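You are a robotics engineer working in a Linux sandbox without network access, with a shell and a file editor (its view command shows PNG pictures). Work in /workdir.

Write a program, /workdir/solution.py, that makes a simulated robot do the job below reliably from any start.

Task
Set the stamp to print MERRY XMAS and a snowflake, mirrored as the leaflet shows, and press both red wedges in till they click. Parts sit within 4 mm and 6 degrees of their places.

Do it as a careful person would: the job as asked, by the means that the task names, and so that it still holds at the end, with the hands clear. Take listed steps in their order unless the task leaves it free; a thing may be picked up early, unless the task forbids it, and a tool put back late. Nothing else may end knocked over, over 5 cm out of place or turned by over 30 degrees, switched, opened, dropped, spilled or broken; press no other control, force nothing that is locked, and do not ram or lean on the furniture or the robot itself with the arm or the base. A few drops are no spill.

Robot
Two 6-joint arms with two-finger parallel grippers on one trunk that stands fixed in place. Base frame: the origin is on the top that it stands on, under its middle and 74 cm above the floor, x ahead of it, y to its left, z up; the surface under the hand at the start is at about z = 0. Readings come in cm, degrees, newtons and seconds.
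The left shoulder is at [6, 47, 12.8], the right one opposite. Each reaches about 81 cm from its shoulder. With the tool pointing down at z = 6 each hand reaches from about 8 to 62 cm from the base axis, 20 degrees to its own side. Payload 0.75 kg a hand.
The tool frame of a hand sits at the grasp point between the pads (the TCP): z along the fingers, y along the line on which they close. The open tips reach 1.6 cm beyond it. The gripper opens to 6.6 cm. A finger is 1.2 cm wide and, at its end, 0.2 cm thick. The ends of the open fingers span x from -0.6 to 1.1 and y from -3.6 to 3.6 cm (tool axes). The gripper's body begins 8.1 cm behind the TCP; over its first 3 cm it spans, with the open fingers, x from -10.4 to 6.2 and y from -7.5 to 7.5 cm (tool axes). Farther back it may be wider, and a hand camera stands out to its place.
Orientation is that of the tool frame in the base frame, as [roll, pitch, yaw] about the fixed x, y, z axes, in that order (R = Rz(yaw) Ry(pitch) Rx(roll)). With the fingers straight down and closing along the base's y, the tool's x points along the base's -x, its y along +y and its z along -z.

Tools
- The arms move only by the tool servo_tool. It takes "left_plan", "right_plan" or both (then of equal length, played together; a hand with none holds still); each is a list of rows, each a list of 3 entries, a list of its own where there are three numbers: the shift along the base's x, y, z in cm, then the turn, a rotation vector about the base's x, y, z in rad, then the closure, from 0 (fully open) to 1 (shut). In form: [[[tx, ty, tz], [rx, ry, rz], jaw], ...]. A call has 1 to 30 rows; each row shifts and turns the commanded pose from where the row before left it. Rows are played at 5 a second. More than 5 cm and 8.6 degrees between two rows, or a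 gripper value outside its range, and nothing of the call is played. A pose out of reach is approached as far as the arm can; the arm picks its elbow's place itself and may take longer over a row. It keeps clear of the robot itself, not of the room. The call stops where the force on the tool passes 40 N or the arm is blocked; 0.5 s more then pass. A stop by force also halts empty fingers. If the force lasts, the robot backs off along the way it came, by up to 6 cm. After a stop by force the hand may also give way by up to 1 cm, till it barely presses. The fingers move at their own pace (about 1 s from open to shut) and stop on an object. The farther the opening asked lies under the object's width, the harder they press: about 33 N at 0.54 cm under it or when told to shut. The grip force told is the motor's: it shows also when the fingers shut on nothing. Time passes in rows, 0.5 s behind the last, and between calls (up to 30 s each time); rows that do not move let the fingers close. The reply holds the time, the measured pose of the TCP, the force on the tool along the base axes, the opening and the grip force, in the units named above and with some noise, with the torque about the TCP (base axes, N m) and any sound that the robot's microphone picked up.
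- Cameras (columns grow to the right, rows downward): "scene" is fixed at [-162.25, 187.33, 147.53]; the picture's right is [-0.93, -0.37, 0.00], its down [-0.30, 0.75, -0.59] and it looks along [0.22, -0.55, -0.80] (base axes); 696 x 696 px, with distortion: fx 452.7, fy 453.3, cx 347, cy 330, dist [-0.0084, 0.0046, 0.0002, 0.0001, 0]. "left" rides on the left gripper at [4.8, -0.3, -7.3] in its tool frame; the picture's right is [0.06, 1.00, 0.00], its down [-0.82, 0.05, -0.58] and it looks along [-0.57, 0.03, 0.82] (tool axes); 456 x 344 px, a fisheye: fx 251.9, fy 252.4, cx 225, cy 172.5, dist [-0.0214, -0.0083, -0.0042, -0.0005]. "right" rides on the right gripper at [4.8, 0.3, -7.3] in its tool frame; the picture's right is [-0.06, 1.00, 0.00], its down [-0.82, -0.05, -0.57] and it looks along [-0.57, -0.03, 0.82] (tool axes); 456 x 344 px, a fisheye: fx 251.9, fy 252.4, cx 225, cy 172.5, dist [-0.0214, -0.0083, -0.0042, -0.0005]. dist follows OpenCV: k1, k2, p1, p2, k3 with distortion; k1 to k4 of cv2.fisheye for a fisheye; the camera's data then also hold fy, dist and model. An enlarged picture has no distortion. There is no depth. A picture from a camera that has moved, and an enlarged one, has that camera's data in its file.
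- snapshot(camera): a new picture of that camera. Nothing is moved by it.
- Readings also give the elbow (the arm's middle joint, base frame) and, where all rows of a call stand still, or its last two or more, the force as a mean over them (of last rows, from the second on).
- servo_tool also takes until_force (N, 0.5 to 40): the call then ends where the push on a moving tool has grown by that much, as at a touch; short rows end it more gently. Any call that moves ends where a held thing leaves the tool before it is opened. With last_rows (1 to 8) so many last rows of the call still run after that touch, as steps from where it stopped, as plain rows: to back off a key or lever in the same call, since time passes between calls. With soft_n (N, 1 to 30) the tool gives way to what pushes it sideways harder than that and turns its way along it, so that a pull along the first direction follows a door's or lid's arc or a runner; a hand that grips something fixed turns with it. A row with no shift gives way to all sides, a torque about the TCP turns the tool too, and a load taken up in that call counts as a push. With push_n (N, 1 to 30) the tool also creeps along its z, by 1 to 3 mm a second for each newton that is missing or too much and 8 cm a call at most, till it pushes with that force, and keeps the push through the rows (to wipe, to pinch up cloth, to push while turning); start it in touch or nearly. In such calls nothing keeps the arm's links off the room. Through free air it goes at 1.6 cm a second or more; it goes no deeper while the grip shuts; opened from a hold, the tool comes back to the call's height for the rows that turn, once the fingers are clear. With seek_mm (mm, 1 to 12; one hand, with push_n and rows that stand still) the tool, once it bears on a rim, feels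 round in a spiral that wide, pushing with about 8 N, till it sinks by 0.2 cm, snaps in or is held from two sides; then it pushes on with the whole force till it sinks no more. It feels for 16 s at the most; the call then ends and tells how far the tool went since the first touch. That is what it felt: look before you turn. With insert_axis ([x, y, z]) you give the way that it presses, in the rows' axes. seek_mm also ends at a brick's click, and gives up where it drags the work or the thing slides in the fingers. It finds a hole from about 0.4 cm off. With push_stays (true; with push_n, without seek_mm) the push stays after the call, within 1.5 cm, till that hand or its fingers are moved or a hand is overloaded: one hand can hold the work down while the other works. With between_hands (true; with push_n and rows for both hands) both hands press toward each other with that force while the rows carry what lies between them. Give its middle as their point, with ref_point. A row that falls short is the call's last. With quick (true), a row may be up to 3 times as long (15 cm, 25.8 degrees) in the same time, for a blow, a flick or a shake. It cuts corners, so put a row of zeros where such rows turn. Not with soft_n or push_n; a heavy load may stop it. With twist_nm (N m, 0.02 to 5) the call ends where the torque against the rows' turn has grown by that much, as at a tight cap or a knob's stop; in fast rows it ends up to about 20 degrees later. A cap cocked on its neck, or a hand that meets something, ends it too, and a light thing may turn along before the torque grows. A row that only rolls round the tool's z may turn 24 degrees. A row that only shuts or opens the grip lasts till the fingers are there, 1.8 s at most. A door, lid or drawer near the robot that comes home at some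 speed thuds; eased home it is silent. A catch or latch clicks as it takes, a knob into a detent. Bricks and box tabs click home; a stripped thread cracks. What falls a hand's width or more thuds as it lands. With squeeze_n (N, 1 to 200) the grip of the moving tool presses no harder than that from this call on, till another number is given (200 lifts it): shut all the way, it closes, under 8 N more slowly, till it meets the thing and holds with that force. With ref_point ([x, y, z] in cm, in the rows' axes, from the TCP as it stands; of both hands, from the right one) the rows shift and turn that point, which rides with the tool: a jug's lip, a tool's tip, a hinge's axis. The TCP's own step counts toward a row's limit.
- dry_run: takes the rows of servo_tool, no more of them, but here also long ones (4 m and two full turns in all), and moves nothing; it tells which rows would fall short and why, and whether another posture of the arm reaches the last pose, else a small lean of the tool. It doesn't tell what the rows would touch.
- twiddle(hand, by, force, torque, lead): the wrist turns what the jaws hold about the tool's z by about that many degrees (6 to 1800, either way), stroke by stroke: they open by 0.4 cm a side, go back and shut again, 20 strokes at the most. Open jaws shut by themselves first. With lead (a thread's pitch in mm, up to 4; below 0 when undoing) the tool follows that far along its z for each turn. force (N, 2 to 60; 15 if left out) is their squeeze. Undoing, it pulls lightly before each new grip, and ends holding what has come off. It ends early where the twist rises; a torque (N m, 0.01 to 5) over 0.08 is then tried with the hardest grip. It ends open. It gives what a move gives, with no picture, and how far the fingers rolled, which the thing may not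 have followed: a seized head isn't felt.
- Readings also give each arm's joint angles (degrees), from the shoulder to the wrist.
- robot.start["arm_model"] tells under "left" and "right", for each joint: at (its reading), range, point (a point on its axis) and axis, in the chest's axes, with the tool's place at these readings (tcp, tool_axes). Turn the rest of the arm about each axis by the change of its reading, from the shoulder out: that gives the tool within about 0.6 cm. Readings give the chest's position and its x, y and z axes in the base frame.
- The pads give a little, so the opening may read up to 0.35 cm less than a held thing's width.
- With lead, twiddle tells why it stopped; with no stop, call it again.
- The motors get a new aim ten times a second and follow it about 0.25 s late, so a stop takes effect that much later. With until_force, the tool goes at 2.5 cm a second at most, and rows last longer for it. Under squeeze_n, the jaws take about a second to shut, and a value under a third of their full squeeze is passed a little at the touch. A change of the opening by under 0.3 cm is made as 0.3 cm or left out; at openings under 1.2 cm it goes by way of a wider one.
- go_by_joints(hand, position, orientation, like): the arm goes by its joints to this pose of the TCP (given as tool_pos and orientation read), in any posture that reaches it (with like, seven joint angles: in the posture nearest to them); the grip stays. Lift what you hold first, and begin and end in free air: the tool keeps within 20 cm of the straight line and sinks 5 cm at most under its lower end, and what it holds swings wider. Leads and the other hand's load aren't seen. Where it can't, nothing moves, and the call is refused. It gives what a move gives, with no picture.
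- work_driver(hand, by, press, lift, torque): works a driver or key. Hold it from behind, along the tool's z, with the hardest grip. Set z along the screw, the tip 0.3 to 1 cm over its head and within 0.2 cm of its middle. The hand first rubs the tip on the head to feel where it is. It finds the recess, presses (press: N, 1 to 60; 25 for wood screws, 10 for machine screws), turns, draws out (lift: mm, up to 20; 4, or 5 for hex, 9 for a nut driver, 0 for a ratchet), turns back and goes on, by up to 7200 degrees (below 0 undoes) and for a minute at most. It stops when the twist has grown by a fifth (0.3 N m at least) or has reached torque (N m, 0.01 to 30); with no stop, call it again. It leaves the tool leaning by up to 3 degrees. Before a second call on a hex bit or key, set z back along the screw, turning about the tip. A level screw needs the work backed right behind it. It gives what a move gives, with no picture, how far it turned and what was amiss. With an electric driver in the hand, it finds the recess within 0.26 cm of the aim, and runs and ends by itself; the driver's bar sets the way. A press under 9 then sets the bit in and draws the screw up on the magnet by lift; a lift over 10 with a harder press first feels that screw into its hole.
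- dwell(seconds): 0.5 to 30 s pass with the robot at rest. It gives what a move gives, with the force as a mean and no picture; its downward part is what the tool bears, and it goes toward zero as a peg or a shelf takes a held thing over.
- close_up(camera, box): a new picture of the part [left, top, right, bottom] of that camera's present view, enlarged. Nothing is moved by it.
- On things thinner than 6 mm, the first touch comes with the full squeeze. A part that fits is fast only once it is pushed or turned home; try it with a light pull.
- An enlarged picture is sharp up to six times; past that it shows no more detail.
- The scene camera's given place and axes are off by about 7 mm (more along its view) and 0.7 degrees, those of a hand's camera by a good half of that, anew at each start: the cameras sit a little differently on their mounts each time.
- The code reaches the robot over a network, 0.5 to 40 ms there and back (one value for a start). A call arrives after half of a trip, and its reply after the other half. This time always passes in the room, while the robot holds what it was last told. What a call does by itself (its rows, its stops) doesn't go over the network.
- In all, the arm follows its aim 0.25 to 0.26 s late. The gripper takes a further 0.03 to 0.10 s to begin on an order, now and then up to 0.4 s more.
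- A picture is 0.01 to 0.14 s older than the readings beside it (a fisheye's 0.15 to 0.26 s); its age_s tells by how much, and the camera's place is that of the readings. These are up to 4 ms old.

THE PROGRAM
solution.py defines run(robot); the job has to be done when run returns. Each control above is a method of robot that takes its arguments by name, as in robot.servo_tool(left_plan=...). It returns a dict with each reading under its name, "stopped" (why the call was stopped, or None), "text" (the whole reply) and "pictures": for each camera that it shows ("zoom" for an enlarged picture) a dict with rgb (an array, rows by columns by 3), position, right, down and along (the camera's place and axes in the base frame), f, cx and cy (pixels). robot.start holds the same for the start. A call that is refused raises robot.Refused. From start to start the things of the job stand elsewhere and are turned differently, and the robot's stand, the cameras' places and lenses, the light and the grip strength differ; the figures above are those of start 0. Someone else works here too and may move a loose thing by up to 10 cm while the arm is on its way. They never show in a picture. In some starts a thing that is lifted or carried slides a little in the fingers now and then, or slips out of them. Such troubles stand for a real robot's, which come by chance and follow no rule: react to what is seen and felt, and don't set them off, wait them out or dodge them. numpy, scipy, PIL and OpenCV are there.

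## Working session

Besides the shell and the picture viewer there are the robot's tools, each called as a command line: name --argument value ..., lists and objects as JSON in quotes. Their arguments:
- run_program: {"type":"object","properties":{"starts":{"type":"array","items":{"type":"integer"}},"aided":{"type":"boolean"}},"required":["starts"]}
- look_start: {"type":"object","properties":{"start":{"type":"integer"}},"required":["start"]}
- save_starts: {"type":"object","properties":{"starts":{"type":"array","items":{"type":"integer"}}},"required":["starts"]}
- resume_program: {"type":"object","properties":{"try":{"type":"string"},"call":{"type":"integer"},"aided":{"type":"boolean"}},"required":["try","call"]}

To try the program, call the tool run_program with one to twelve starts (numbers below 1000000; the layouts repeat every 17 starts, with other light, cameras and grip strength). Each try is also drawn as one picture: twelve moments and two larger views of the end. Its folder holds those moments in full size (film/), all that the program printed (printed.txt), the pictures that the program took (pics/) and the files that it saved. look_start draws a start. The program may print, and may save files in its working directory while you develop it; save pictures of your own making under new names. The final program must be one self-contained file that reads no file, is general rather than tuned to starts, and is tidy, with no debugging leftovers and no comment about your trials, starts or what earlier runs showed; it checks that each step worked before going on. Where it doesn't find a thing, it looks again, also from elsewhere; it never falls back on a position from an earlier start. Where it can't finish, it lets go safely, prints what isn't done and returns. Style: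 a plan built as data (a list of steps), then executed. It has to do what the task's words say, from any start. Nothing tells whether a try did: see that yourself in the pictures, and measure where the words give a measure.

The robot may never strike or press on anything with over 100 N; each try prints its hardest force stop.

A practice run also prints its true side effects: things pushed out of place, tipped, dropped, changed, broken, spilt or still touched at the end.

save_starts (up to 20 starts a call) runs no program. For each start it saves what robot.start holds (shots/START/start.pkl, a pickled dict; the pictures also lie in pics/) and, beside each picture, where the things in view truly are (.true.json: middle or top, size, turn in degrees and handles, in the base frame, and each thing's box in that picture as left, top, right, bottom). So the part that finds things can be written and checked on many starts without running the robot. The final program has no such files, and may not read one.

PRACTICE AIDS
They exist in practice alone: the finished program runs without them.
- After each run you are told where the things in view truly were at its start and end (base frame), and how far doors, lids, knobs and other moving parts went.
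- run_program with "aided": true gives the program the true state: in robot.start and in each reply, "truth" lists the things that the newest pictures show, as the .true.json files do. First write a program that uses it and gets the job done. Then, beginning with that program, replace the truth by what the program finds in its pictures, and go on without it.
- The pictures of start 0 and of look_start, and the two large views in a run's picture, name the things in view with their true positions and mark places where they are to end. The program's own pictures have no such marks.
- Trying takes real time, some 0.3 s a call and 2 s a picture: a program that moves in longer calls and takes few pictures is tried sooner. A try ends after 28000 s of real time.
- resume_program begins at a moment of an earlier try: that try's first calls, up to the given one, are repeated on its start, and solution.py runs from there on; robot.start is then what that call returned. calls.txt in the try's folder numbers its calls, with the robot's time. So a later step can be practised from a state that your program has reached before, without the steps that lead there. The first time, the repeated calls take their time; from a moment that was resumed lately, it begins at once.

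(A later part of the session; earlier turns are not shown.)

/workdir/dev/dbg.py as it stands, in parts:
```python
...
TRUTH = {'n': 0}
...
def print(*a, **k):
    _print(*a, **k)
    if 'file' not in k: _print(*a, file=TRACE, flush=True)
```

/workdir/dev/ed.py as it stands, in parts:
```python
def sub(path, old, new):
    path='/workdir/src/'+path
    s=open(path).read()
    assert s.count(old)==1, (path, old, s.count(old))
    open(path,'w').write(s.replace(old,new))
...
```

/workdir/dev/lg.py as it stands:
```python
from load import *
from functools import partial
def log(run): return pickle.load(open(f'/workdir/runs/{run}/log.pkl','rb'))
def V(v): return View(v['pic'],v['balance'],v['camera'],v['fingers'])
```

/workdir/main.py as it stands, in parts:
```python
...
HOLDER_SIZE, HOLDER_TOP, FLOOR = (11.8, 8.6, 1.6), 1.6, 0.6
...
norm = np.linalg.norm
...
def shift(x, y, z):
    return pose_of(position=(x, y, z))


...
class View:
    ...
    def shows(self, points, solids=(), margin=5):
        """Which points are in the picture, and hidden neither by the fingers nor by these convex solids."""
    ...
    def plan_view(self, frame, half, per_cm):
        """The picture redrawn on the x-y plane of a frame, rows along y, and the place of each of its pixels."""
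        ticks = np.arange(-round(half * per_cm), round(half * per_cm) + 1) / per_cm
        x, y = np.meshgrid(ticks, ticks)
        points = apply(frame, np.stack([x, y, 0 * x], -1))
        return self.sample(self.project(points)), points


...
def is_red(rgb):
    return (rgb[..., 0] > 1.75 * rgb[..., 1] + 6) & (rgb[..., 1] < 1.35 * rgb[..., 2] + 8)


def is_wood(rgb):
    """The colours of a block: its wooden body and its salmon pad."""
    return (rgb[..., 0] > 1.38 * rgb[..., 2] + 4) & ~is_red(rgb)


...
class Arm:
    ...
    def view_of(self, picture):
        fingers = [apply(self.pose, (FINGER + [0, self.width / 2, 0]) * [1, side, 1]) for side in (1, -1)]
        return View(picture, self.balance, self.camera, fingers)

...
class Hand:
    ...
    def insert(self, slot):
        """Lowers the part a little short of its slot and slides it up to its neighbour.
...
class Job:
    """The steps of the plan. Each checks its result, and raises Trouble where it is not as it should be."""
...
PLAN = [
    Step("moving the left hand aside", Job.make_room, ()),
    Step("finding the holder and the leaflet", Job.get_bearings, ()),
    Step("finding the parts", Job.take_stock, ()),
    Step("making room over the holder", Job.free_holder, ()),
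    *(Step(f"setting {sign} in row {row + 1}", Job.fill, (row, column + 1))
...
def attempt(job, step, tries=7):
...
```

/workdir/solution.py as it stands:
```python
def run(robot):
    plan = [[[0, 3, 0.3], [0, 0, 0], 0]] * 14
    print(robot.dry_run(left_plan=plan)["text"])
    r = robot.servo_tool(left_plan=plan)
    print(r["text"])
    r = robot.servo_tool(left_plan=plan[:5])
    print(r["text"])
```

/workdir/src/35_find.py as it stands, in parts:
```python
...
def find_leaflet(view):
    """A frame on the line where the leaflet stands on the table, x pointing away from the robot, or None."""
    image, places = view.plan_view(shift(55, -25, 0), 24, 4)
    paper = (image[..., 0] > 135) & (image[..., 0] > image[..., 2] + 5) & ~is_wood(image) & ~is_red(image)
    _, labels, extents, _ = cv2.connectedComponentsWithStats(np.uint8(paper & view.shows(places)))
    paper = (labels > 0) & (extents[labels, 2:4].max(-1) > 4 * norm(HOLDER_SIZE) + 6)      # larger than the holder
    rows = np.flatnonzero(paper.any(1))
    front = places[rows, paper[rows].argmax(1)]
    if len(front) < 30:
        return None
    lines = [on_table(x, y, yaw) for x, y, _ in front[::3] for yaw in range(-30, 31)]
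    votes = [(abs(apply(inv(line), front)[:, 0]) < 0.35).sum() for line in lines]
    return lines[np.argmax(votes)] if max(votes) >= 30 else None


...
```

View /workdir/dev/a.png

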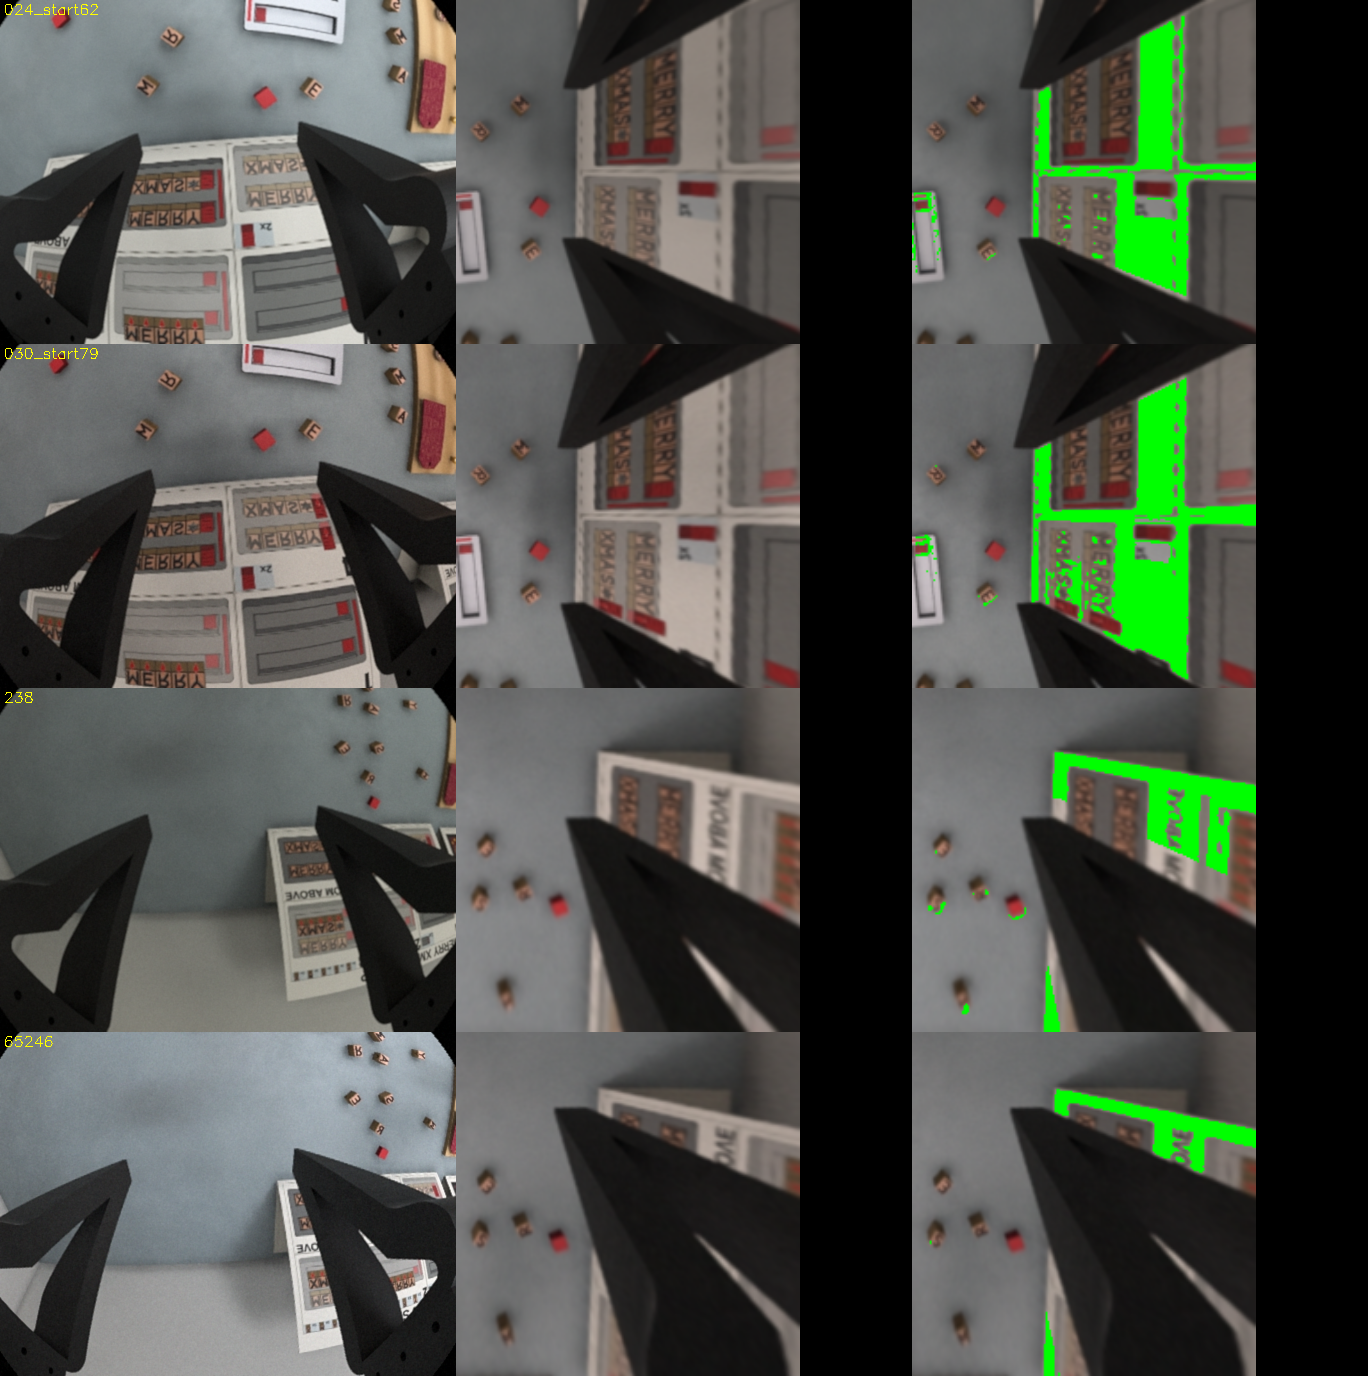

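```bash
cd /workdir && cat > dev/leaf2.py <<'E'
import sys; sys.path.insert(0,'/workdir/dev')
from lg import *
import os, collections
class R: pass
data=[]
def add(tag,k,view):
    image, places = view.plan_view(shift(55, -25, 0), 24, 4); data.append((tag,k,image,places,view.shows(places)))
if os.path.exists('/workdir/dev/leaf.pkl'): data=pickle.load(open('/workdir/dev/leaf.pkl','rb'))
else:
  for d in sorted(map(int,os.listdir('/workdir/shots'))):
    s=pickle.load(open(f'/workdir/shots/{d}/start.pkl','rb')); r=R(); r.start=s
    add(('s',d),d%17,Arm(r).view_of(s['pictures']['right']))
  for d in sorted(glob.glob('/workdir/runs/02[0-9]_start*')+glob.glob('/workdir/runs/030_start*')):
    try: L=log(d.split('/')[-1])
    except Exception: continue
    for v in L['views'][:25]:
        if 'get_bearings' in v['who'][-1:]: add(('p',d.split('/')[-1]),int(d.split('start')[1])%17,V(v))
  pickle.dump(data,open('/workdir/dev/leaf.pkl','wb'))
TRUE={0:53,1:50.9,2:52.9,3:51.7,4:51.9,5:49.4,6:53.4,7:51.5,8:52.1,9:51.5,10:53,11:48.2,12:51.8,13:51,14:52.8,15:51.8,16:52.1}
def fl(image,places,shown,bright,warm,close):
    paper=(image[...,0]>bright)&(image[...,0]>warm*image[...,2])&~is_wood(image)&~is_red(image)&shown
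    m=np.uint8(paper)
    if close: m=cv2.dilate(m,np.ones((close,close)))
    _,labels,ext,_=cv2.connectedComponentsWithStats(m)
    paper&=ext[labels,2:4].max(-1)>70
    rows=np.flatnonzero(paper.any(1)); front=places[rows,paper[rows].argmax(1)]
    if len(front)<30: return None
    yaws=np.radians(np.arange(-30,31)); n=np.c_[np.cos(yaws),np.sin(yaws)]
    d=front[:,:2]@n.T; votes=(abs(d[::3,None]-d[None])<0.35).sum(1)
    i,j=np.unravel_index(votes.argmax(),votes.shape)
    if votes.max()<30: return None
    x,y=front[::3][i,:2]; return x-np.tan(yaws[j])*(-25-y)
print(len(data))
for bright in (100,110,120,135):
  for warm in (1.04,1.06,1.08):
    for close in (0,3,5):
        r=[(t,None if (x:=fl(im,pl,sh,bright,warm,close)) is None else x-TRUE[k]) for t,k,im,pl,sh in data]
        S=[e for t,e in r if t[0]=='s']; P=[e for t,e in r if t[0]=='p']
        f=lambda L:(L.count(None),round(min(e for e in L if e is not None),1),round(max(e for e in L if e is not None),1))
        print(bright,warm,close,'start none/min/max',*f(S),' post',*f(P))
E
python3 dev/leaf2.py
```

```text
151
100 1.04 0 start none/min/max 2 -3.9 22.0  post 0 -0.5 0.0
100 1.04 3 start none/min/max 2 -3.9 22.0  post 0 -0.5 0.0
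100 1.04 5 start none/min/max 2 -3.9 22.0  post 0 -0.5 0.0
100 1.06 0 start none/min/max 2 -3.9 22.0  post 0 -0.5 0.0
100 1.06 3 start none/min/max 2 -3.9 22.0  post 0 -0.5 0.0
100 1.06 5 start none/min/max 2 -3.9 22.0  post 0 -0.5 0.0
100 1.08 0 start none/min/max 2 -3.8 22.0  post 0 -0.4 0.2
100 1.08 3 start none/min/max 2 -3.8 22.0  post 0 -0.4 0.2
100 1.08 5 start none/min/max 2 -3.8 22.0  post 0 -0.4 0.2
110 1.04 0 start none/min/max 2 -3.9 4.4  post 0 -0.5 0.1
110 1.04 3 start none/min/max 2 -3.9 4.4  post 0 -0.5 0.1
110 1.04 5 start none/min/max 2 -3.9 4.4  post 0 -0.5 0.1
110 1.06 0 start none/min/max 2 -3.9 4.4  post 0 -0.5 0.1
110 1.06 3 start none/min/max 2 -3.9 4.4  post 0 -0.5 0.1
110 1.06 5 start none/min/max 2 -3.9 4.4  post 0 -0.5 0.1
110 1.08 0 start none/min/max 2 -3.8 4.3  post 0 -0.5 0.2
110 1.08 3 start none/min/max 2 -3.8 4.3  post 0 -0.5 0.2
110 1.08 5 start none/min/max 2 -3.8 4.3  post 0 -0.5 0.2
120 1.04 0 start none/min/max 2 -3.8 4.8  post 0 -0.4 0.2
120 1.04 3 start none/min/max 2 -3.8 4.8  post 0 -0.3 0.2
120 1.04 5 start none/min/max 2 -3.8 4.8  post 0 -0.3 0.2
120 1.06 0 start none/min/max 2 -3.8 4.8  post 0 -0.4 0.2
120 1.06 3 start none/min/max 2 -3.8 4.8  post 0 -0.3 0.2
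120 1.06 5 start none/min/max 2 -3.8 4.8  post 0 -0.3 0.2
120 1.08 0 start none/min/max 2 -3.6 4.3  post 0 -0.4 0.2
120 1.08 3 start none/min/max 2 -3.6 4.3  post 0 -0.3 0.2
120 1.08 5 start none/min/max 2 -3.6 4.3  post 0 -0.3 0.2
135 1.04 0 start none/min/max 2 -3.6 4.4  post 0 -0.3 11.8
135 1.04 3 start none/min/max 2 -3.6 4.4  post 0 -0.3 11.8
135 1.04 5 start none/min/max 2 -3.6 4.4  post 0 -0.3 11.5
135 1.06 0 start none/min/max 2 -3.6 4.4  post 0 -0.3 11.8
135 1.06 3 start none/min/max 2 -3.6 4.4  post 0 -0.3 11.8
135 1.06 5 start none/min/max 2 -3.6 4.4  post 0 -0.3 11.5
135 1.08 0 start none/min/max 2 -3.6 4.4  post 0 -0.3 11.8
135 1.08 3 start none/min/max 2 -3.6 4.4  post 0 -0.3 11.8
135 1.08 5 start none/min/max 2 -3.6 4.4  post 0 -0.3 11.5
```

```bash
cd /workdir && python3 - <<'E'
import sys; sys.path.insert(0,'dev')
from ed import *
sub('35_find.py','''(image[..., 0] > 135) & (image[..., 0] > image[..., 2] + 5)''','''(image[..., 0] > 117) & (image[..., 0] > 1.06 * image[..., 2])''')
sub('35_find.py','''extents[labels, 2:4].max(-1) > 4 * norm(HOLDER_SIZE) + 6)      # larger than the holder''','''extents[labels, 2:4].max(-1) / 4 > norm(HOLDER_SIZE) + 2.5)      # larger than the holder''')
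E
cat > dev/e32.py <<'E'

def dev_run(robot):
    job = Job(robot)
    print('first leaflet', None if job.mover.leaflet is None else job.mover.leaflet[:2, 3])
    for step in PLAN[:3]:
        print(step.what, attempt(job, step), TRUTH['n'])
        if step is PLAN[0]: print(job.arm.reply['left_tool_pos'], job.arm.reply['left_joint angles'], job.arm.reply['stopped'] if 'stopped' in job.arm.reply else '')
    print('leaflet', job.mover.leaflet[:2, 3], 'parts', ''.join(sorted(str(p.sign)[0] for p in job.scout.loose)))
E
dev/build.sh dev/e32.py; sed -n '/^def find_leaflet/,/^def level/p' src/35_find.py
```

```text
1799 main.py
def find_leaflet(view):
    """A frame on the line where the leaflet stands on the table, x pointing away from the robot, or None."""
    image, places = view.plan_view(shift(55, -25, 0), 24, 4)
    paper = (image[..., 0] > 117) & (image[..., 0] > 1.06 * image[..., 2]) & ~is_wood(image) & ~is_red(image)
    _, labels, extents, _ = cv2.connectedComponentsWithStats(np.uint8(paper & view.shows(places)))
    paper = (labels > 0) & (extents[labels, 2:4].max(-1) / 4 > norm(HOLDER_SIZE) + 2.5)      # larger than the holder
    rows = np.flatnonzero(paper.any(1))
    front = places[rows, paper[rows].argmax(1)]
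    if len(front) < 30:
        return None
    lines = [on_table(x, y, yaw) for x, y, _ in front[::3] for yaw in range(-30, 31)]
    votes = [(abs(apply(inv(line), front)[:, 0]) < 0.35).sum() for line in lines]
    return lines[np.argmax(votes)] if max(votes) >= 30 else None


def level_slack(pose):
```

run_program --starts '[109,13,45244,205251,233,238,65246,35243,55245,505254]' --aided true

```text
start 109: the program ran to its end; ended at 75 s after 64 calls; force stops 0; side effects: none; picture: runs/037_start109/film.png
truly, at the start (base frame, cm): type holder middle [27.1, -35.1, 0.8], turned 101.0 degrees; letter m block middle [12.3, -21.9, 1.3], turned 173.0 degrees; letter e block middle [26.6, -5.4, 1.3], turned -56.0 degrees; letter r block middle [8.2, -29.4, 1.3], turned 155.0 degrees; letter r block middle [36.7, -42.1, 1.3], turned 172.0 degrees; letter y block middle [43.3, -39.5, 1.3], turned -41.0 degrees; letter x block middle [32.6, -18.5, 1.3], turned 29.0 degrees; letter m block middle [43.3, -56.1, 1.3], turned 124.0 degrees; letter a block middle [26.3, -24.9, 1.3], turned -70.0 degrees; letter s block middle [34.8, -11.6, 1.3], turned 146.0 degrees; snowflake block middle [25.1, -46.0, 1.3], turned 66.0 degrees; red wedge middle [17.0, -21.2, 0.7], turned -47.0 degrees; red wedge middle [41.7, -25.3, 0.7], turned -9.0 degrees; gold joy topper middle [25.5, 9.0, 2.5], turned -90.0 degrees; thick burgundy tag middle [40.5, 5.7, 2.3], turned -90.0 degrees; burgundy trimmings board middle [34.0, 9.0, 1.1], turned -90.0 degrees
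truly, at the end (base frame, cm): type holder middle [27.1, -35.1, 0.8], turned 101.0 degrees; letter m block middle [12.3, -21.9, 1.3], turned 173.0 degrees; letter e block middle [26.6, -5.4, 1.3], turned -56.0 degrees; letter r block middle [8.2, -29.4, 1.3], turned 155.0 degrees; letter r block middle [36.7, -42.1, 1.3], turned 172.0 degrees; letter y block middle [43.3, -39.5, 1.3], turned -41.0 degrees; letter x block middle [32.6, -18.5, 1.3], turned 29.0 degrees; letter m block middle [43.3, -56.1, 1.3], turned 124.0 degrees; letter a block middle [26.3, -24.9, 1.3], turned -70.0 degrees; letter s block middle [34.8, -11.6, 1.3], turned 146.0 degrees; snowflake block middle [25.1, -46.0, 1.3], turned 66.0 degrees; red wedge middle [17.0, -21.2, 0.7], turned -47.0 degrees; red wedge middle [41.7, -25.3, 0.7], turned -9.0 degrees; rainbow trimmings board middle [34.0, 46.0, 1.1], turned -90.0 degrees; thick rainbow tag middle [40.5, 49.3, 2.3], turned -90.0 degrees; sample card middle [43.5, 27.5, 0.5], turned -90.0 degrees
first leaflet [ 52. -49.]
moving the left hand aside True 1
[30.11, 42.85, 26.58] [9.8, -20.4, 0.0, 103.6, 0.0, 98.1, 9.8] None
finding the holder and the leaflet True 34
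finding the parts True 64
leaflet [ 51. -37.] parts *AEMMRRSXYww
time 75.4 calls 64 pics 22 cpu 12

start 13: the program ran to its end; ended at 73 s after 61 calls; force stops 0; side effects: none; picture: runs/037_start13/film.png
truly, at the start (base frame, cm): type holder middle [32.5, -33.6, 0.8], turned 60.0 degrees; letter m block middle [21.0, -20.1, 1.3], turned 111.0 degrees; letter e block middle [43.9, -10.2, 1.3], turned 146.0 degrees; letter r block middle [26.9, -11.5, 1.3], turned 96.0 degrees; letter r block middle [31.8, -45.2, 1.3], turned -164.0 degrees; letter y block middle [34.6, -11.0, 1.3], turned 30.0 degrees; letter x block middle [28.7, -19.0, 1.3], turned -59.0 degrees; letter m block middle [46.6, -21.4, 1.3], turned -85.0 degrees; letter a block middle [37.8, -15.2, 1.3], turned -69.0 degrees; letter s block middle [8.3, -6.4, 1.3], turned 158.0 degrees; snowflake block middle [38.9, -9.2, 1.3], turned -52.0 degrees; red wedge middle [43.8, -15.9, 0.7], turned -179.0 degrees; red wedge middle [21.0, -38.0, 0.7], turned -82.0 degrees; gold joy topper middle [25.5, 9.0, 2.5], turned -90.0 degrees; thick burgundy tag middle [40.5, 5.7, 2.3], turned -90.0 degrees; burgundy trimmings board middle [34.0, 9.0, 1.1], turned -90.0 degrees
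truly, at the end (base frame, cm): type holder middle [32.5, -33.6, 0.8], turned 60.0 degrees; letter m block middle [21.0, -20.1, 1.3], turned 111.0 degrees; letter e block middle [43.9, -10.2, 1.3], turned 146.0 degrees; letter r block middle [26.9, -11.5, 1.3], turned 96.0 degrees; letter r block middle [31.8, -45.2, 1.3], turned -164.0 degrees; letter y block middle [34.6, -11.0, 1.3], turned 30.0 degrees; letter x block middle [28.7, -19.0, 1.3], turned -59.0 degrees; letter m block middle [46.6, -21.4, 1.3], turned -85.0 degrees; letter a block middle [37.8, -15.2, 1.3], turned -69.0 degrees; letter s block middle [8.3, -6.4, 1.3], turned 158.0 degrees; snowflake block middle [38.9, -9.2, 1.3], turned -52.0 degrees; red wedge middle [21.0, -38.0, 0.7], turned -82.0 degrees; rainbow trimmings board middle [34.0, 46.0, 1.1], turned -90.0 degrees; thick rainbow tag middle [40.5, 49.3, 2.3], turned -90.0 degrees; gold joy topper middle [25.5, 9.0, 2.5], turned -90.0 degrees; sample card middle [43.5, 27.5, 0.5], turned -90.0 degrees
first leaflet [ 53.5 -46.5]
moving the left hand aside True 1
[30.11, 42.8, 26.58] [9.8, -20.4, 0.0, 103.6, 0.0, 98.0, 9.7] None
finding the holder and the leaflet True 34
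finding the parts True 61
leaflet [ 51.   -34.75] parts *AEMMRRSXYww
time 73.4 calls 61 pics 21 cpu 12

start 45244: the program ran to its end; ended at 74 s after 63 calls; force stops 0; side effects: none; picture: runs/037_start45244/film.png
truly, at the start (base frame, cm): type holder middle [27.1, -35.1, 0.8], turned 101.0 degrees; letter m block middle [12.3, -21.9, 1.3], turned 173.0 degrees; letter e block middle [26.6, -5.4, 1.3], turned -56.0 degrees; letter r block middle [8.2, -29.4, 1.3], turned 155.0 degrees; letter r block middle [36.7, -42.1, 1.3], turned 172.0 degrees; letter y block middle [43.3, -39.5, 1.3], turned -41.0 degrees; letter x block middle [32.6, -18.5, 1.3], turned 29.0 degrees; letter m block middle [43.3, -56.1, 1.3], turned 124.0 degrees; letter a block middle [26.3, -24.9, 1.3], turned -70.0 degrees; letter s block middle [34.8, -11.6, 1.3], turned 146.0 degrees; snowflake block middle [25.1, -46.0, 1.3], turned 66.0 degrees; red wedge middle [17.0, -21.2, 0.7], turned -47.0 degrees; red wedge middle [41.7, -25.3, 0.7], turned -9.0 degrees; thick rainbow tag middle [40.5, 49.3, 2.3], turned -90.0 degrees; rainbow trimmings board middle [34.0, 46.0, 1.1], turned -90.0 degrees; sample card middle [43.5, 27.5, 0.5], turned -90.0 degrees
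truly, at the end (base frame, cm): type holder middle [27.1, -35.1, 0.8], turned 101.0 degrees; letter m block middle [12.3, -21.9, 1.3], turned 173.0 degrees; letter e block middle [26.6, -5.4, 1.3], turned -56.0 degrees; letter r block middle [8.2, -29.4, 1.3], turned 155.0 degrees; letter r block middle [36.7, -42.1, 1.3], turned 172.0 degrees; letter y block middle [43.3, -39.5, 1.3], turned -41.0 degrees; letter m block middle [43.3, -56.1, 1.3], turned 124.0 degrees; letter a block middle [26.3, -24.9, 1.3], turned -70.0 degrees; letter s block middle [34.8, -11.6, 1.3], turned 146.0 degrees; snowflake block middle [25.1, -46.0, 1.3], turned 66.0 degrees; red wedge middle [17.0, -21.2, 0.7], turned -47.0 degrees; red wedge middle [41.7, -25.3, 0.7], turned -9.0 degrees; thick rainbow tag middle [40.5, 49.3, 2.3], turned -90.0 degrees; rainbow trimmings board middle [34.0, 46.0, 1.1], turned -90.0 degrees; sample card middle [43.5, 27.5, 0.5], turned -90.0 degrees; joy tag leaflet middle [62.6, 27.5, 13.3], turned -90.0 degrees
first leaflet [ 52.5 -49. ]
moving the left hand aside True 0
[39.5, 47.14, 20.24] [-0.2, -3.7, 0.0, 99.3, 0.1, 85.5, -0.3] None
finding the holder and the leaflet True 33
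finding the parts True 63
leaflet [ 51.5 -23.5] parts *AEMMRRSXYww
time 73.8 calls 63 pics 22 cpu 12

start 205251: the program ran to its end; ended at 73 s after 63 calls; force stops 0; side effects: none; picture: runs/037_start205251/film.png
truly, at the start (base frame, cm): type holder middle [30.9, -24.3, 0.8], turned -85.0 degrees; letter m block middle [38.7, -13.6, 1.3], turned 164.0 degrees; letter e block middle [43.0, -13.3, 1.3], turned -95.0 degrees; letter r block middle [31.2, -34.1, 1.3], turned 4.0 degrees; letter r block middle [43.2, -21.4, 1.3], turned -121.0 degrees; letter y block middle [17.9, -15.7, 1.3], turned -107.0 degrees; letter x block middle [21.3, -23.5, 1.3], turned -166.0 degrees; letter m block middle [37.9, -38.9, 1.3], turned 81.0 degrees; letter a block middle [20.9, -30.2, 1.3], turned -68.0 degrees; letter s block middle [32.2, -9.1, 1.3], turned -122.0 degrees; snowflake block middle [16.2, -35.8, 1.3], turned 5.0 degrees; red wedge middle [42.4, -31.4, 0.7], turned -110.0 degrees; red wedge middle [28.2, -13.6, 0.7], turned 144.0 degrees; thick rainbow tag middle [40.5, 49.3, 2.3], turned -90.0 degrees; rainbow trimmings board middle [34.0, 46.0, 1.1], turned -90.0 degrees; sample card middle [43.5, 27.5, 0.5], turned -90.0 degrees
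truly, at the end (base frame, cm): type holder middle [30.9, -24.3, 0.8], turned -85.0 degrees; letter m block middle [38.7, -13.6, 1.3], turned 164.0 degrees; letter e block middle [43.0, -13.3, 1.3], turned -95.0 degrees; letter r block middle [31.2, -34.1, 1.3], turned 4.0 degrees; letter r block middle [43.2, -21.4, 1.3], turned -121.0 degrees; letter y block middle [17.9, -15.7, 1.3], turned -107.0 degrees; letter x block middle [21.3, -23.5, 1.3], turned -166.0 degrees; letter a block middle [20.9, -30.2, 1.3], turned -68.0 degrees; letter s block middle [32.2, -9.1, 1.3], turned -122.0 degrees; snowflake block middle [16.2, -35.8, 1.3], turned 5.0 degrees; red wedge middle [42.4, -31.4, 0.7], turned -110.0 degrees; red wedge middle [28.2, -13.6, 0.7], turned 144.0 degrees; thick rainbow tag middle [40.5, 49.3, 2.3], turned -90.0 degrees; rainbow trimmings board middle [34.0, 46.0, 1.1], turned -90.0 degrees; sample card middle [43.5, 27.5, 0.5], turned -90.0 degrees; joy tag leaflet middle [62.6, 27.5, 13.3], turned -90.0 degrees
first leaflet [ 52.25 -43.25]
moving the left hand aside True 0
[39.42, 47.12, 20.18] [-0.2, -3.7, 0.0, 99.4, 0.1, 85.5, -0.3] None
finding the holder and the leaflet True 30
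finding the parts True 63
leaflet [ 53.  -38.5] parts *AEMMRRSXYww
time 72.7 calls 63 pics 22 cpu 12

start 233: the program ran to its end; ended at 65 s after 54 calls; force stops 0; side effects: none; picture: runs/037_start233/film.png
truly, at the start (base frame, cm): type holder middle [32.2, -37.0, 0.8], turned -97.0 degrees; letter m block middle [34.6, -8.7, 1.3], turned 119.0 degrees; letter e block middle [20.3, -12.7, 1.3], turned -127.0 degrees; letter r block middle [23.6, -6.7, 1.3], turned 8.0 degrees; letter r block middle [36.0, -22.1, 1.3], turned 10.0 degrees; letter y block middle [45.0, -39.9, 1.3], turned -25.0 degrees; letter x block middle [40.9, -21.1, 1.3], turned 69.0 degrees; letter m block middle [40.9, -41.4, 1.3], turned -159.0 degrees; letter s block middle [19.3, -30.7, 1.3], turned 47.0 degrees; snowflake block middle [39.6, -27.6, 1.3], turned 22.0 degrees; red wedge middle [30.9, -22.5, 0.7], turned 91.0 degrees; red wedge middle [32.6, -2.2, 0.7], turned -64.0 degrees; thick rainbow tag middle [40.5, 49.3, 2.3], turned -90.0 degrees; rainbow trimmings board middle [34.0, 46.0, 1.1], turned -90.0 degrees; sample card middle [43.5, 27.5, 0.5], turned -90.0 degrees; joy tag leaflet middle [62.6, 27.5, 13.3], turned -90.0 degrees
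truly, at the end (base frame, cm): type holder middle [32.2, -37.0, 0.8], turned -97.0 degrees; letter m block middle [34.6, -8.7, 1.3], turned 119.0 degrees; letter e block middle [20.3, -12.7, 1.3], turned -127.0 degrees; letter r block middle [23.6, -6.7, 1.3], turned 8.0 degrees; letter r block middle [36.0, -22.1, 1.3], turned 10.0 degrees; letter y block middle [45.0, -39.9, 1.3], turned -25.0 degrees; letter x block middle [40.9, -21.1, 1.3], turned 69.0 degrees; letter m block middle [40.9, -41.4, 1.3], turned -159.0 degrees; letter a block middle [47.9, -30.0, 1.3], turned 134.0 degrees; letter s block middle [19.3, -30.7, 1.3], turned 47.0 degrees; snowflake block middle [39.6, -27.6, 1.3], turned 22.0 degrees; red wedge middle [30.9, -22.5, 0.7], turned 91.0 degrees; red wedge middle [32.6, -2.2, 0.7], turned -64.0 degrees; thick rainbow tag middle [40.5, 49.3, 2.3], turned -90.0 degrees; gold joy topper middle [25.5, 9.0, 2.5], turned -90.0 degrees; rainbow trimmings board middle [34.0, 46.0, 1.1], turned -90.0 degrees
first leaflet [ 53.  -44.5]
moving the left hand aside True 0
[39.63, 46.84, 29.39] [0.3, -2.3, 0.0, 80.1, 0.0, 103.4, 0.3] None
finding the holder and the leaflet True 30
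finding the parts True 54
leaflet [ 51.   -36.25] parts *AEMMRRSXYww
time 65.3 calls 54 pics 19 cpu 11

start 238: the program ran to its end; ended at 101 s after 90 calls; force stops 0; side effects: none; picture: runs/037_start238/film.png
truly, at the start (base frame, cm): type holder middle [18.3, -33.8, 0.8], turned -12.0 degrees; letter m block middle [39.5, -6.2, 1.3], turned 153.0 degrees; letter e block middle [36.5, -27.0, 1.3], turned 42.0 degrees; letter r block middle [41.6, -21.0, 1.3], turned 64.0 degrees; letter r block middle [28.0, -26.9, 1.3], turned -83.0 degrees; letter y block middle [25.6, -11.9, 1.3], turned 2.0 degrees; letter x block middle [12.1, -10.0, 1.3], turned 98.0 degrees; letter m block middle [24.4, -22.5, 1.3], turned 136.0 degrees; letter a block middle [28.6, -21.5, 1.3], turned -16.0 degrees; letter s block middle [35.7, -19.7, 1.3], turned 29.0 degrees; snowflake block middle [23.2, -50.4, 1.3], turned 142.0 degrees; red wedge middle [23.4, -42.6, 0.7], turned 118.0 degrees; red wedge middle [46.9, -18.3, 0.7], turned 160.0 degrees; thick rainbow tag middle [40.5, 49.3, 2.3], turned -90.0 degrees; rainbow trimmings board middle [34.0, 46.0, 1.1], turned -90.0 degrees; sample card middle [43.5, 27.5, 0.5], turned -90.0 degrees
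truly, at the end (base frame, cm): type holder middle [18.3, -33.8, 0.8], turned -12.0 degrees; letter e block middle [36.5, -27.0, 1.3], turned 42.0 degrees; letter r block middle [41.6, -21.0, 1.3], turned 64.0 degrees; letter r block middle [28.0, -26.9, 1.3], turned -83.0 degrees; letter y block middle [25.6, -11.9, 1.3], turned 2.0 degrees; letter x block middle [12.1, -10.0, 1.3], turned 98.0 degrees; letter m block middle [24.4, -22.5, 1.3], turned 136.0 degrees; letter a block middle [28.6, -21.5, 1.3], turned -16.0 degrees; letter s block middle [35.7, -19.7, 1.3], turned 29.0 degrees; snowflake block middle [23.2, -50.4, 1.3], turned 142.0 degrees; red wedge middle [23.4, -42.6, 0.7], turned 118.0 degrees; red wedge middle [46.9, -18.3, 0.7], turned 160.0 degrees; thick rainbow tag middle [40.5, 49.3, 2.3], turned -90.0 degrees; rainbow trimmings board middle [34.0, 46.0, 1.1], turned -90.0 degrees; sample card middle [43.5, 27.5, 0.5], turned -90.0 degrees; joy tag leaflet middle [62.6, 27.5, 13.3], turned -90.0 degrees
first leaflet None
moving the left hand aside True 0
[39.39, 46.85, 20.18] [0.3, -3.7, 0.0, 99.4, -0.1, 85.5, 0.3] None
finding the holder and the leaflet True 63
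finding the parts True 90
leaflet [ 53.25 -37.75] parts *AEMMRRSXYww
time 100.9 calls 90 pics 31 cpu 19

start 65246: the program ran to its end; ended at 101 s after 91 calls; force stops 0; side effects: none; picture: runs/037_start65246/film.png
truly, at the start (base frame, cm): type holder middle [18.3, -33.8, 0.8], turned -12.0 degrees; letter m block middle [39.5, -6.2, 1.3], turned 153.0 degrees; letter e block middle [36.5, -27.0, 1.3], turned 42.0 degrees; letter r block middle [41.6, -21.0, 1.3], turned 64.0 degrees; letter r block middle [28.0, -26.9, 1.3], turned -83.0 degrees; letter y block middle [25.6, -11.9, 1.3], turned 2.0 degrees; letter x block middle [12.1, -10.0, 1.3], turned 98.0 degrees; letter m block middle [24.4, -22.5, 1.3], turned 136.0 degrees; letter a block middle [28.6, -21.5, 1.3], turned -16.0 degrees; letter s block middle [35.7, -19.7, 1.3], turned 29.0 degrees; snowflake block middle [23.2, -50.4, 1.3], turned 142.0 degrees; red wedge middle [23.4, -42.6, 0.7], turned 118.0 degrees; red wedge middle [46.9, -18.3, 0.7], turned 160.0 degrees; gold joy topper middle [25.5, 9.0, 2.5], turned -90.0 degrees; thick burgundy tag middle [40.5, 5.7, 2.3], turned -90.0 degrees; burgundy trimmings board middle [34.0, 9.0, 1.1], turned -90.0 degrees
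truly, at the end (base frame, cm): type holder middle [18.3, -33.8, 0.8], turned -12.0 degrees; letter m block middle [39.5, -6.2, 1.3], turned 153.0 degrees; letter e block middle [36.5, -27.0, 1.3], turned 42.0 degrees; letter r block middle [41.6, -21.0, 1.3], turned 64.0 degrees; letter r block middle [28.0, -26.9, 1.3], turned -83.0 degrees; letter y block middle [25.6, -11.9, 1.3], turned 2.0 degrees; letter x block middle [12.1, -10.0, 1.3], turned 98.0 degrees; letter m block middle [24.4, -22.5, 1.3], turned 136.0 degrees; letter a block middle [28.6, -21.5, 1.3], turned -16.0 degrees; letter s block middle [35.7, -19.7, 1.3], turned 29.0 degrees; snowflake block middle [23.2, -50.4, 1.3], turned 142.0 degrees; red wedge middle [23.4, -42.6, 0.7], turned 118.0 degrees; red wedge middle [46.9, -18.3, 0.7], turned 160.0 degrees; rainbow trimmings board middle [34.0, 46.0, 1.1], turned -90.0 degrees; thick rainbow tag middle [40.5, 49.3, 2.3], turned -90.0 degrees; gold joy topper middle [25.5, 9.0, 2.5], turned -90.0 degrees
first leaflet None
moving the left hand aside True 1
[30.17, 42.84, 26.65] [9.8, -20.4, 0.0, 103.5, -0.1, 98.0, 9.6] None
finding the holder and the leaflet True 64
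finding the parts True 91
leaflet [ 53.25 -35.5 ] parts *AEMMRRSXYww
time 101.3 calls 91 pics 31 cpu 18

start 35243: the program ran to its end; ended at 68 s after 58 calls; force stops 0; side effects: none; picture: runs/037_start35243/film.png
truly, at the start (base frame, cm): type holder middle [33.9, -16.8, 0.8], turned 164.0 degrees; letter m block middle [29.3, -36.7, 1.3], turned 98.0 degrees; letter e block middle [21.9, -36.3, 1.3], turned 22.0 degrees; letter r block middle [48.3, -2.1, 1.3], turned 15.0 degrees; letter r block middle [42.3, -6.5, 1.3], turned 160.0 degrees; letter y block middle [43.2, -25.6, 1.3], turned -67.0 degrees; letter x block middle [22.5, -6.2, 1.3], turned -117.0 degrees; letter m block middle [29.1, -46.6, 1.3], turned 16.0 degrees; letter a block middle [35.0, -5.5, 1.3], turned 176.0 degrees; letter s block middle [16.7, -16.1, 1.3], turned -148.0 degrees; snowflake block middle [20.4, -22.0, 1.3], turned 55.0 degrees; red wedge middle [23.4, -32.0, 0.7], turned 14.0 degrees; red wedge middle [46.6, -15.9, 0.7], turned 82.0 degrees; gold joy topper middle [25.5, 9.0, 2.5], turned -90.0 degrees; gold jewel middle [33.0, 13.0, 2.5], turned -90.0 degrees; burgundy trimmings board middle [34.0, 9.0, 1.1], turned -90.0 degrees
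truly, at the end (base frame, cm): type holder middle [33.9, -16.8, 0.8], turned 164.0 degrees; letter m block middle [29.3, -36.7, 1.3], turned 98.0 degrees; letter e block middle [21.9, -36.3, 1.3], turned 22.0 degrees; letter r block middle [48.3, -2.1, 1.3], turned 15.0 degrees; letter r block middle [42.3, -6.5, 1.3], turned 160.0 degrees; letter y block middle [43.2, -25.6, 1.3], turned -67.0 degrees; letter x block middle [22.5, -6.2, 1.3], turned -117.0 degrees; letter m block middle [29.1, -46.6, 1.3], turned 16.0 degrees; letter a block middle [35.0, -5.5, 1.3], turned 176.0 degrees; letter s block middle [16.7, -16.1, 1.3], turned -148.0 degrees; snowflake block middle [20.4, -22.0, 1.3], turned 55.0 degrees; red wedge middle [23.4, -32.0, 0.7], turned 14.0 degrees; rainbow trimmings board middle [34.0, 46.0, 1.1], turned -90.0 degrees; thick rainbow tag middle [40.5, 49.3, 2.3], turned -90.0 degrees; gold joy topper middle [25.5, 9.0, 2.5], turned -90.0 degrees; sample card middle [43.5, 27.5, 0.5], turned -90.0 degrees
first leaflet [ 51.5  -41.25]
moving the left hand aside True 1
[30.14, 42.87, 26.63] [9.9, -20.6, 0.0, 103.6, -0.2, 97.9, 9.8] None
finding the holder and the leaflet True 31
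finding the parts True 58
leaflet [ 52.75 -31.75] parts *AEMMRRSXYww
time 68.4 calls 58 pics 20 cpu 11

start 55245: the program ran to its end; ended at 68 s after 55 calls; force stops 0; side effects: none; picture: runs/037_start55245/film.png
truly, at the start (base frame, cm): type holder middle [32.2, -37.0, 0.8], turned -97.0 degrees; letter m block middle [34.6, -8.8, 1.3], turned 119.0 degrees; letter e block middle [20.3, -12.7, 1.3], turned -127.0 degrees; letter r block middle [23.6, -6.7, 1.3], turned 8.0 degrees; letter r block middle [36.0, -22.1, 1.3], turned 10.0 degrees; letter y block middle [45.0, -39.9, 1.3], turned -25.0 degrees; letter x block middle [40.9, -21.1, 1.3], turned 69.0 degrees; letter m block middle [40.8, -41.4, 1.3], turned -159.0 degrees; letter a block middle [47.9, -30.0, 1.3], turned 134.0 degrees; letter s block middle [19.3, -30.8, 1.3], turned 47.0 degrees; snowflake block middle [39.6, -27.6, 1.3], turned 22.0 degrees; red wedge middle [30.9, -22.5, 0.7], turned 91.0 degrees; red wedge middle [32.6, -2.3, 0.7], turned -64.0 degrees; gold joy topper middle [25.5, 9.0, 2.5], turned -90.0 degrees; thick burgundy tag middle [40.5, 5.7, 2.3], turned -90.0 degrees; burgundy trimmings board middle [34.0, 9.0, 1.1], turned -90.0 degrees
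truly, at the end (base frame, cm): type holder middle [32.2, -37.0, 0.8], turned -97.0 degrees; letter m block middle [34.6, -8.8, 1.3], turned 119.0 degrees; letter e block middle [20.3, -12.7, 1.3], turned -127.0 degrees; letter r block middle [23.6, -6.7, 1.3], turned 8.0 degrees; letter r block middle [36.0, -22.1, 1.3], turned 10.0 degrees; letter y block middle [45.0, -39.9, 1.3], turned -25.0 degrees; letter x block middle [40.9, -21.1, 1.3], turned 69.0 degrees; letter m block middle [40.8, -41.4, 1.3], turned -159.0 degrees; letter a block middle [47.9, -30.0, 1.3], turned 134.0 degrees; letter s block middle [19.3, -30.8, 1.3], turned 47.0 degrees; snowflake block middle [39.6, -27.6, 1.3], turned 22.0 degrees; red wedge middle [30.9, -22.5, 0.7], turned 91.0 degrees; red wedge middle [32.6, -2.3, 0.7], turned -64.0 degrees; rainbow trimmings board middle [34.0, 46.0, 1.1], turned -90.0 degrees; thick rainbow tag middle [40.5, 49.3, 2.3], turned -90.0 degrees; gold joy topper middle [25.5, 9.0, 2.5], turned -90.0 degrees
first leaflet [ 52.5 -44. ]
moving the left hand aside True 1
[30.13, 42.81, 26.7] [9.9, -20.6, 0.0, 103.6, 0.0, 97.9, 9.7] None
finding the holder and the leaflet True 31
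finding the parts True 55
leaflet [ 51.25 -34.  ] parts *AEMMRRSXYww
time 68.0 calls 55 pics 19 cpu 11

start 505254: the program ran to its end; ended at 76 s after 64 calls; force stops 0; side effects: none; picture: runs/037_start505254/film.png
truly, at the start (base frame, cm): type holder middle [28.6, -26.3, 0.8], turned 100.0 degrees; letter m block middle [44.0, -14.6, 1.3], turned -22.0 degrees; letter e block middle [46.2, -22.7, 1.3], turned 58.0 degrees; letter r block middle [24.7, -9.4, 1.3], turned 104.0 degrees; letter r block middle [44.6, -33.9, 1.3], turned -146.0 degrees; letter y block middle [22.7, -36.2, 1.3], turned 56.0 degrees; letter x block middle [25.7, -15.6, 1.3], turned 118.0 degrees; letter m block middle [14.4, -35.0, 1.3], turned 171.0 degrees; letter a block middle [38.9, -9.6, 1.3], turned -179.0 degrees; letter s block middle [39.4, -19.4, 1.3], turned -77.0 degrees; snowflake block middle [30.7, -38.3, 1.3], turned 59.0 degrees; red wedge middle [41.7, -26.0, 0.7], turned 174.0 degrees; red wedge middle [21.2, -13.5, 0.7], turned 144.0 degrees; gold joy topper middle [25.5, 9.0, 2.5], turned -90.0 degrees; thick burgundy tag middle [40.5, 5.7, 2.3], turned -90.0 degrees; burgundy trimmings board middle [34.0, 9.0, 1.1], turned -90.0 degrees
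truly, at the end (base frame, cm): type holder middle [28.6, -26.3, 0.8], turned 100.0 degrees; letter m block middle [44.0, -14.6, 1.3], turned -22.0 degrees; letter e block middle [46.2, -22.7, 1.3], turned 58.0 degrees; letter r block middle [24.7, -9.4, 1.3], turned 104.0 degrees; letter r block middle [44.6, -33.9, 1.3], turned -146.0 degrees; letter y block middle [22.7, -36.2, 1.3], turned 56.0 degrees; letter x block middle [25.7, -15.6, 1.3], turned 118.0 degrees; letter m block middle [14.4, -35.0, 1.3], turned 171.0 degrees; letter a block middle [38.9, -9.6, 1.3], turned -179.0 degrees; letter s block middle [39.4, -19.4, 1.3], turned -77.0 degrees; snowflake block middle [30.7, -38.3, 1.3], turned 59.0 degrees; red wedge middle [41.7, -26.0, 0.7], turned 174.0 degrees; red wedge middle [21.2, -13.5, 0.7], turned 144.0 degrees; rainbow trimmings board middle [34.0, 46.0, 1.1], turned -90.0 degrees; thick rainbow tag middle [40.5, 49.3, 2.3], turned -90.0 degrees; sample card middle [43.5, 27.5, 0.5], turned -90.0 degrees
first leaflet [ 49.75 -46.75]
moving the left hand aside True 1
[30.16, 42.84, 26.62] [9.7, -20.6, 0.0, 103.7, 0.1, 97.8, 9.5] None
finding the holder and the leaflet True 31
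finding the parts True 64
leaflet [ 52.5 -38.5] parts *AEMMRRSXYww
time 75.6 calls 64 pics 22 cpu 12
```

```bash
cd /workdir && cat dev/build.sh && cp -r src dev/src_v8 && dev/build.sh final && wc -l solution.py && awk 'length>125' solution.py | head; grep -n -i -E "trace|truth|DEBUG|pickle|open\(" solution.py | head; python3 -c "import ast;ast.parse(open('solution.py').read());print('ok')"
```

```text
#!/bin/bash
# build.sh [exp.py] : dev build;  build.sh final : clean build
cd /workdir
cat src/*.py > main.py
if [ "$1" = final ]; then grep -v '# DEBUG$' main.py > solution.py
elif [ -n "$1" ]; then (cat main.py; echo; echo "job_run = dev_run = run"; cat dev/dbg.py $1) > solution.py
else (cat main.py; echo; echo "dev_run = run"; cat dev/dbg.py) > solution.py; fi
python3 -m py_compile solution.py && wc -l main.py
1799 main.py
1777 solution.py
ok
```

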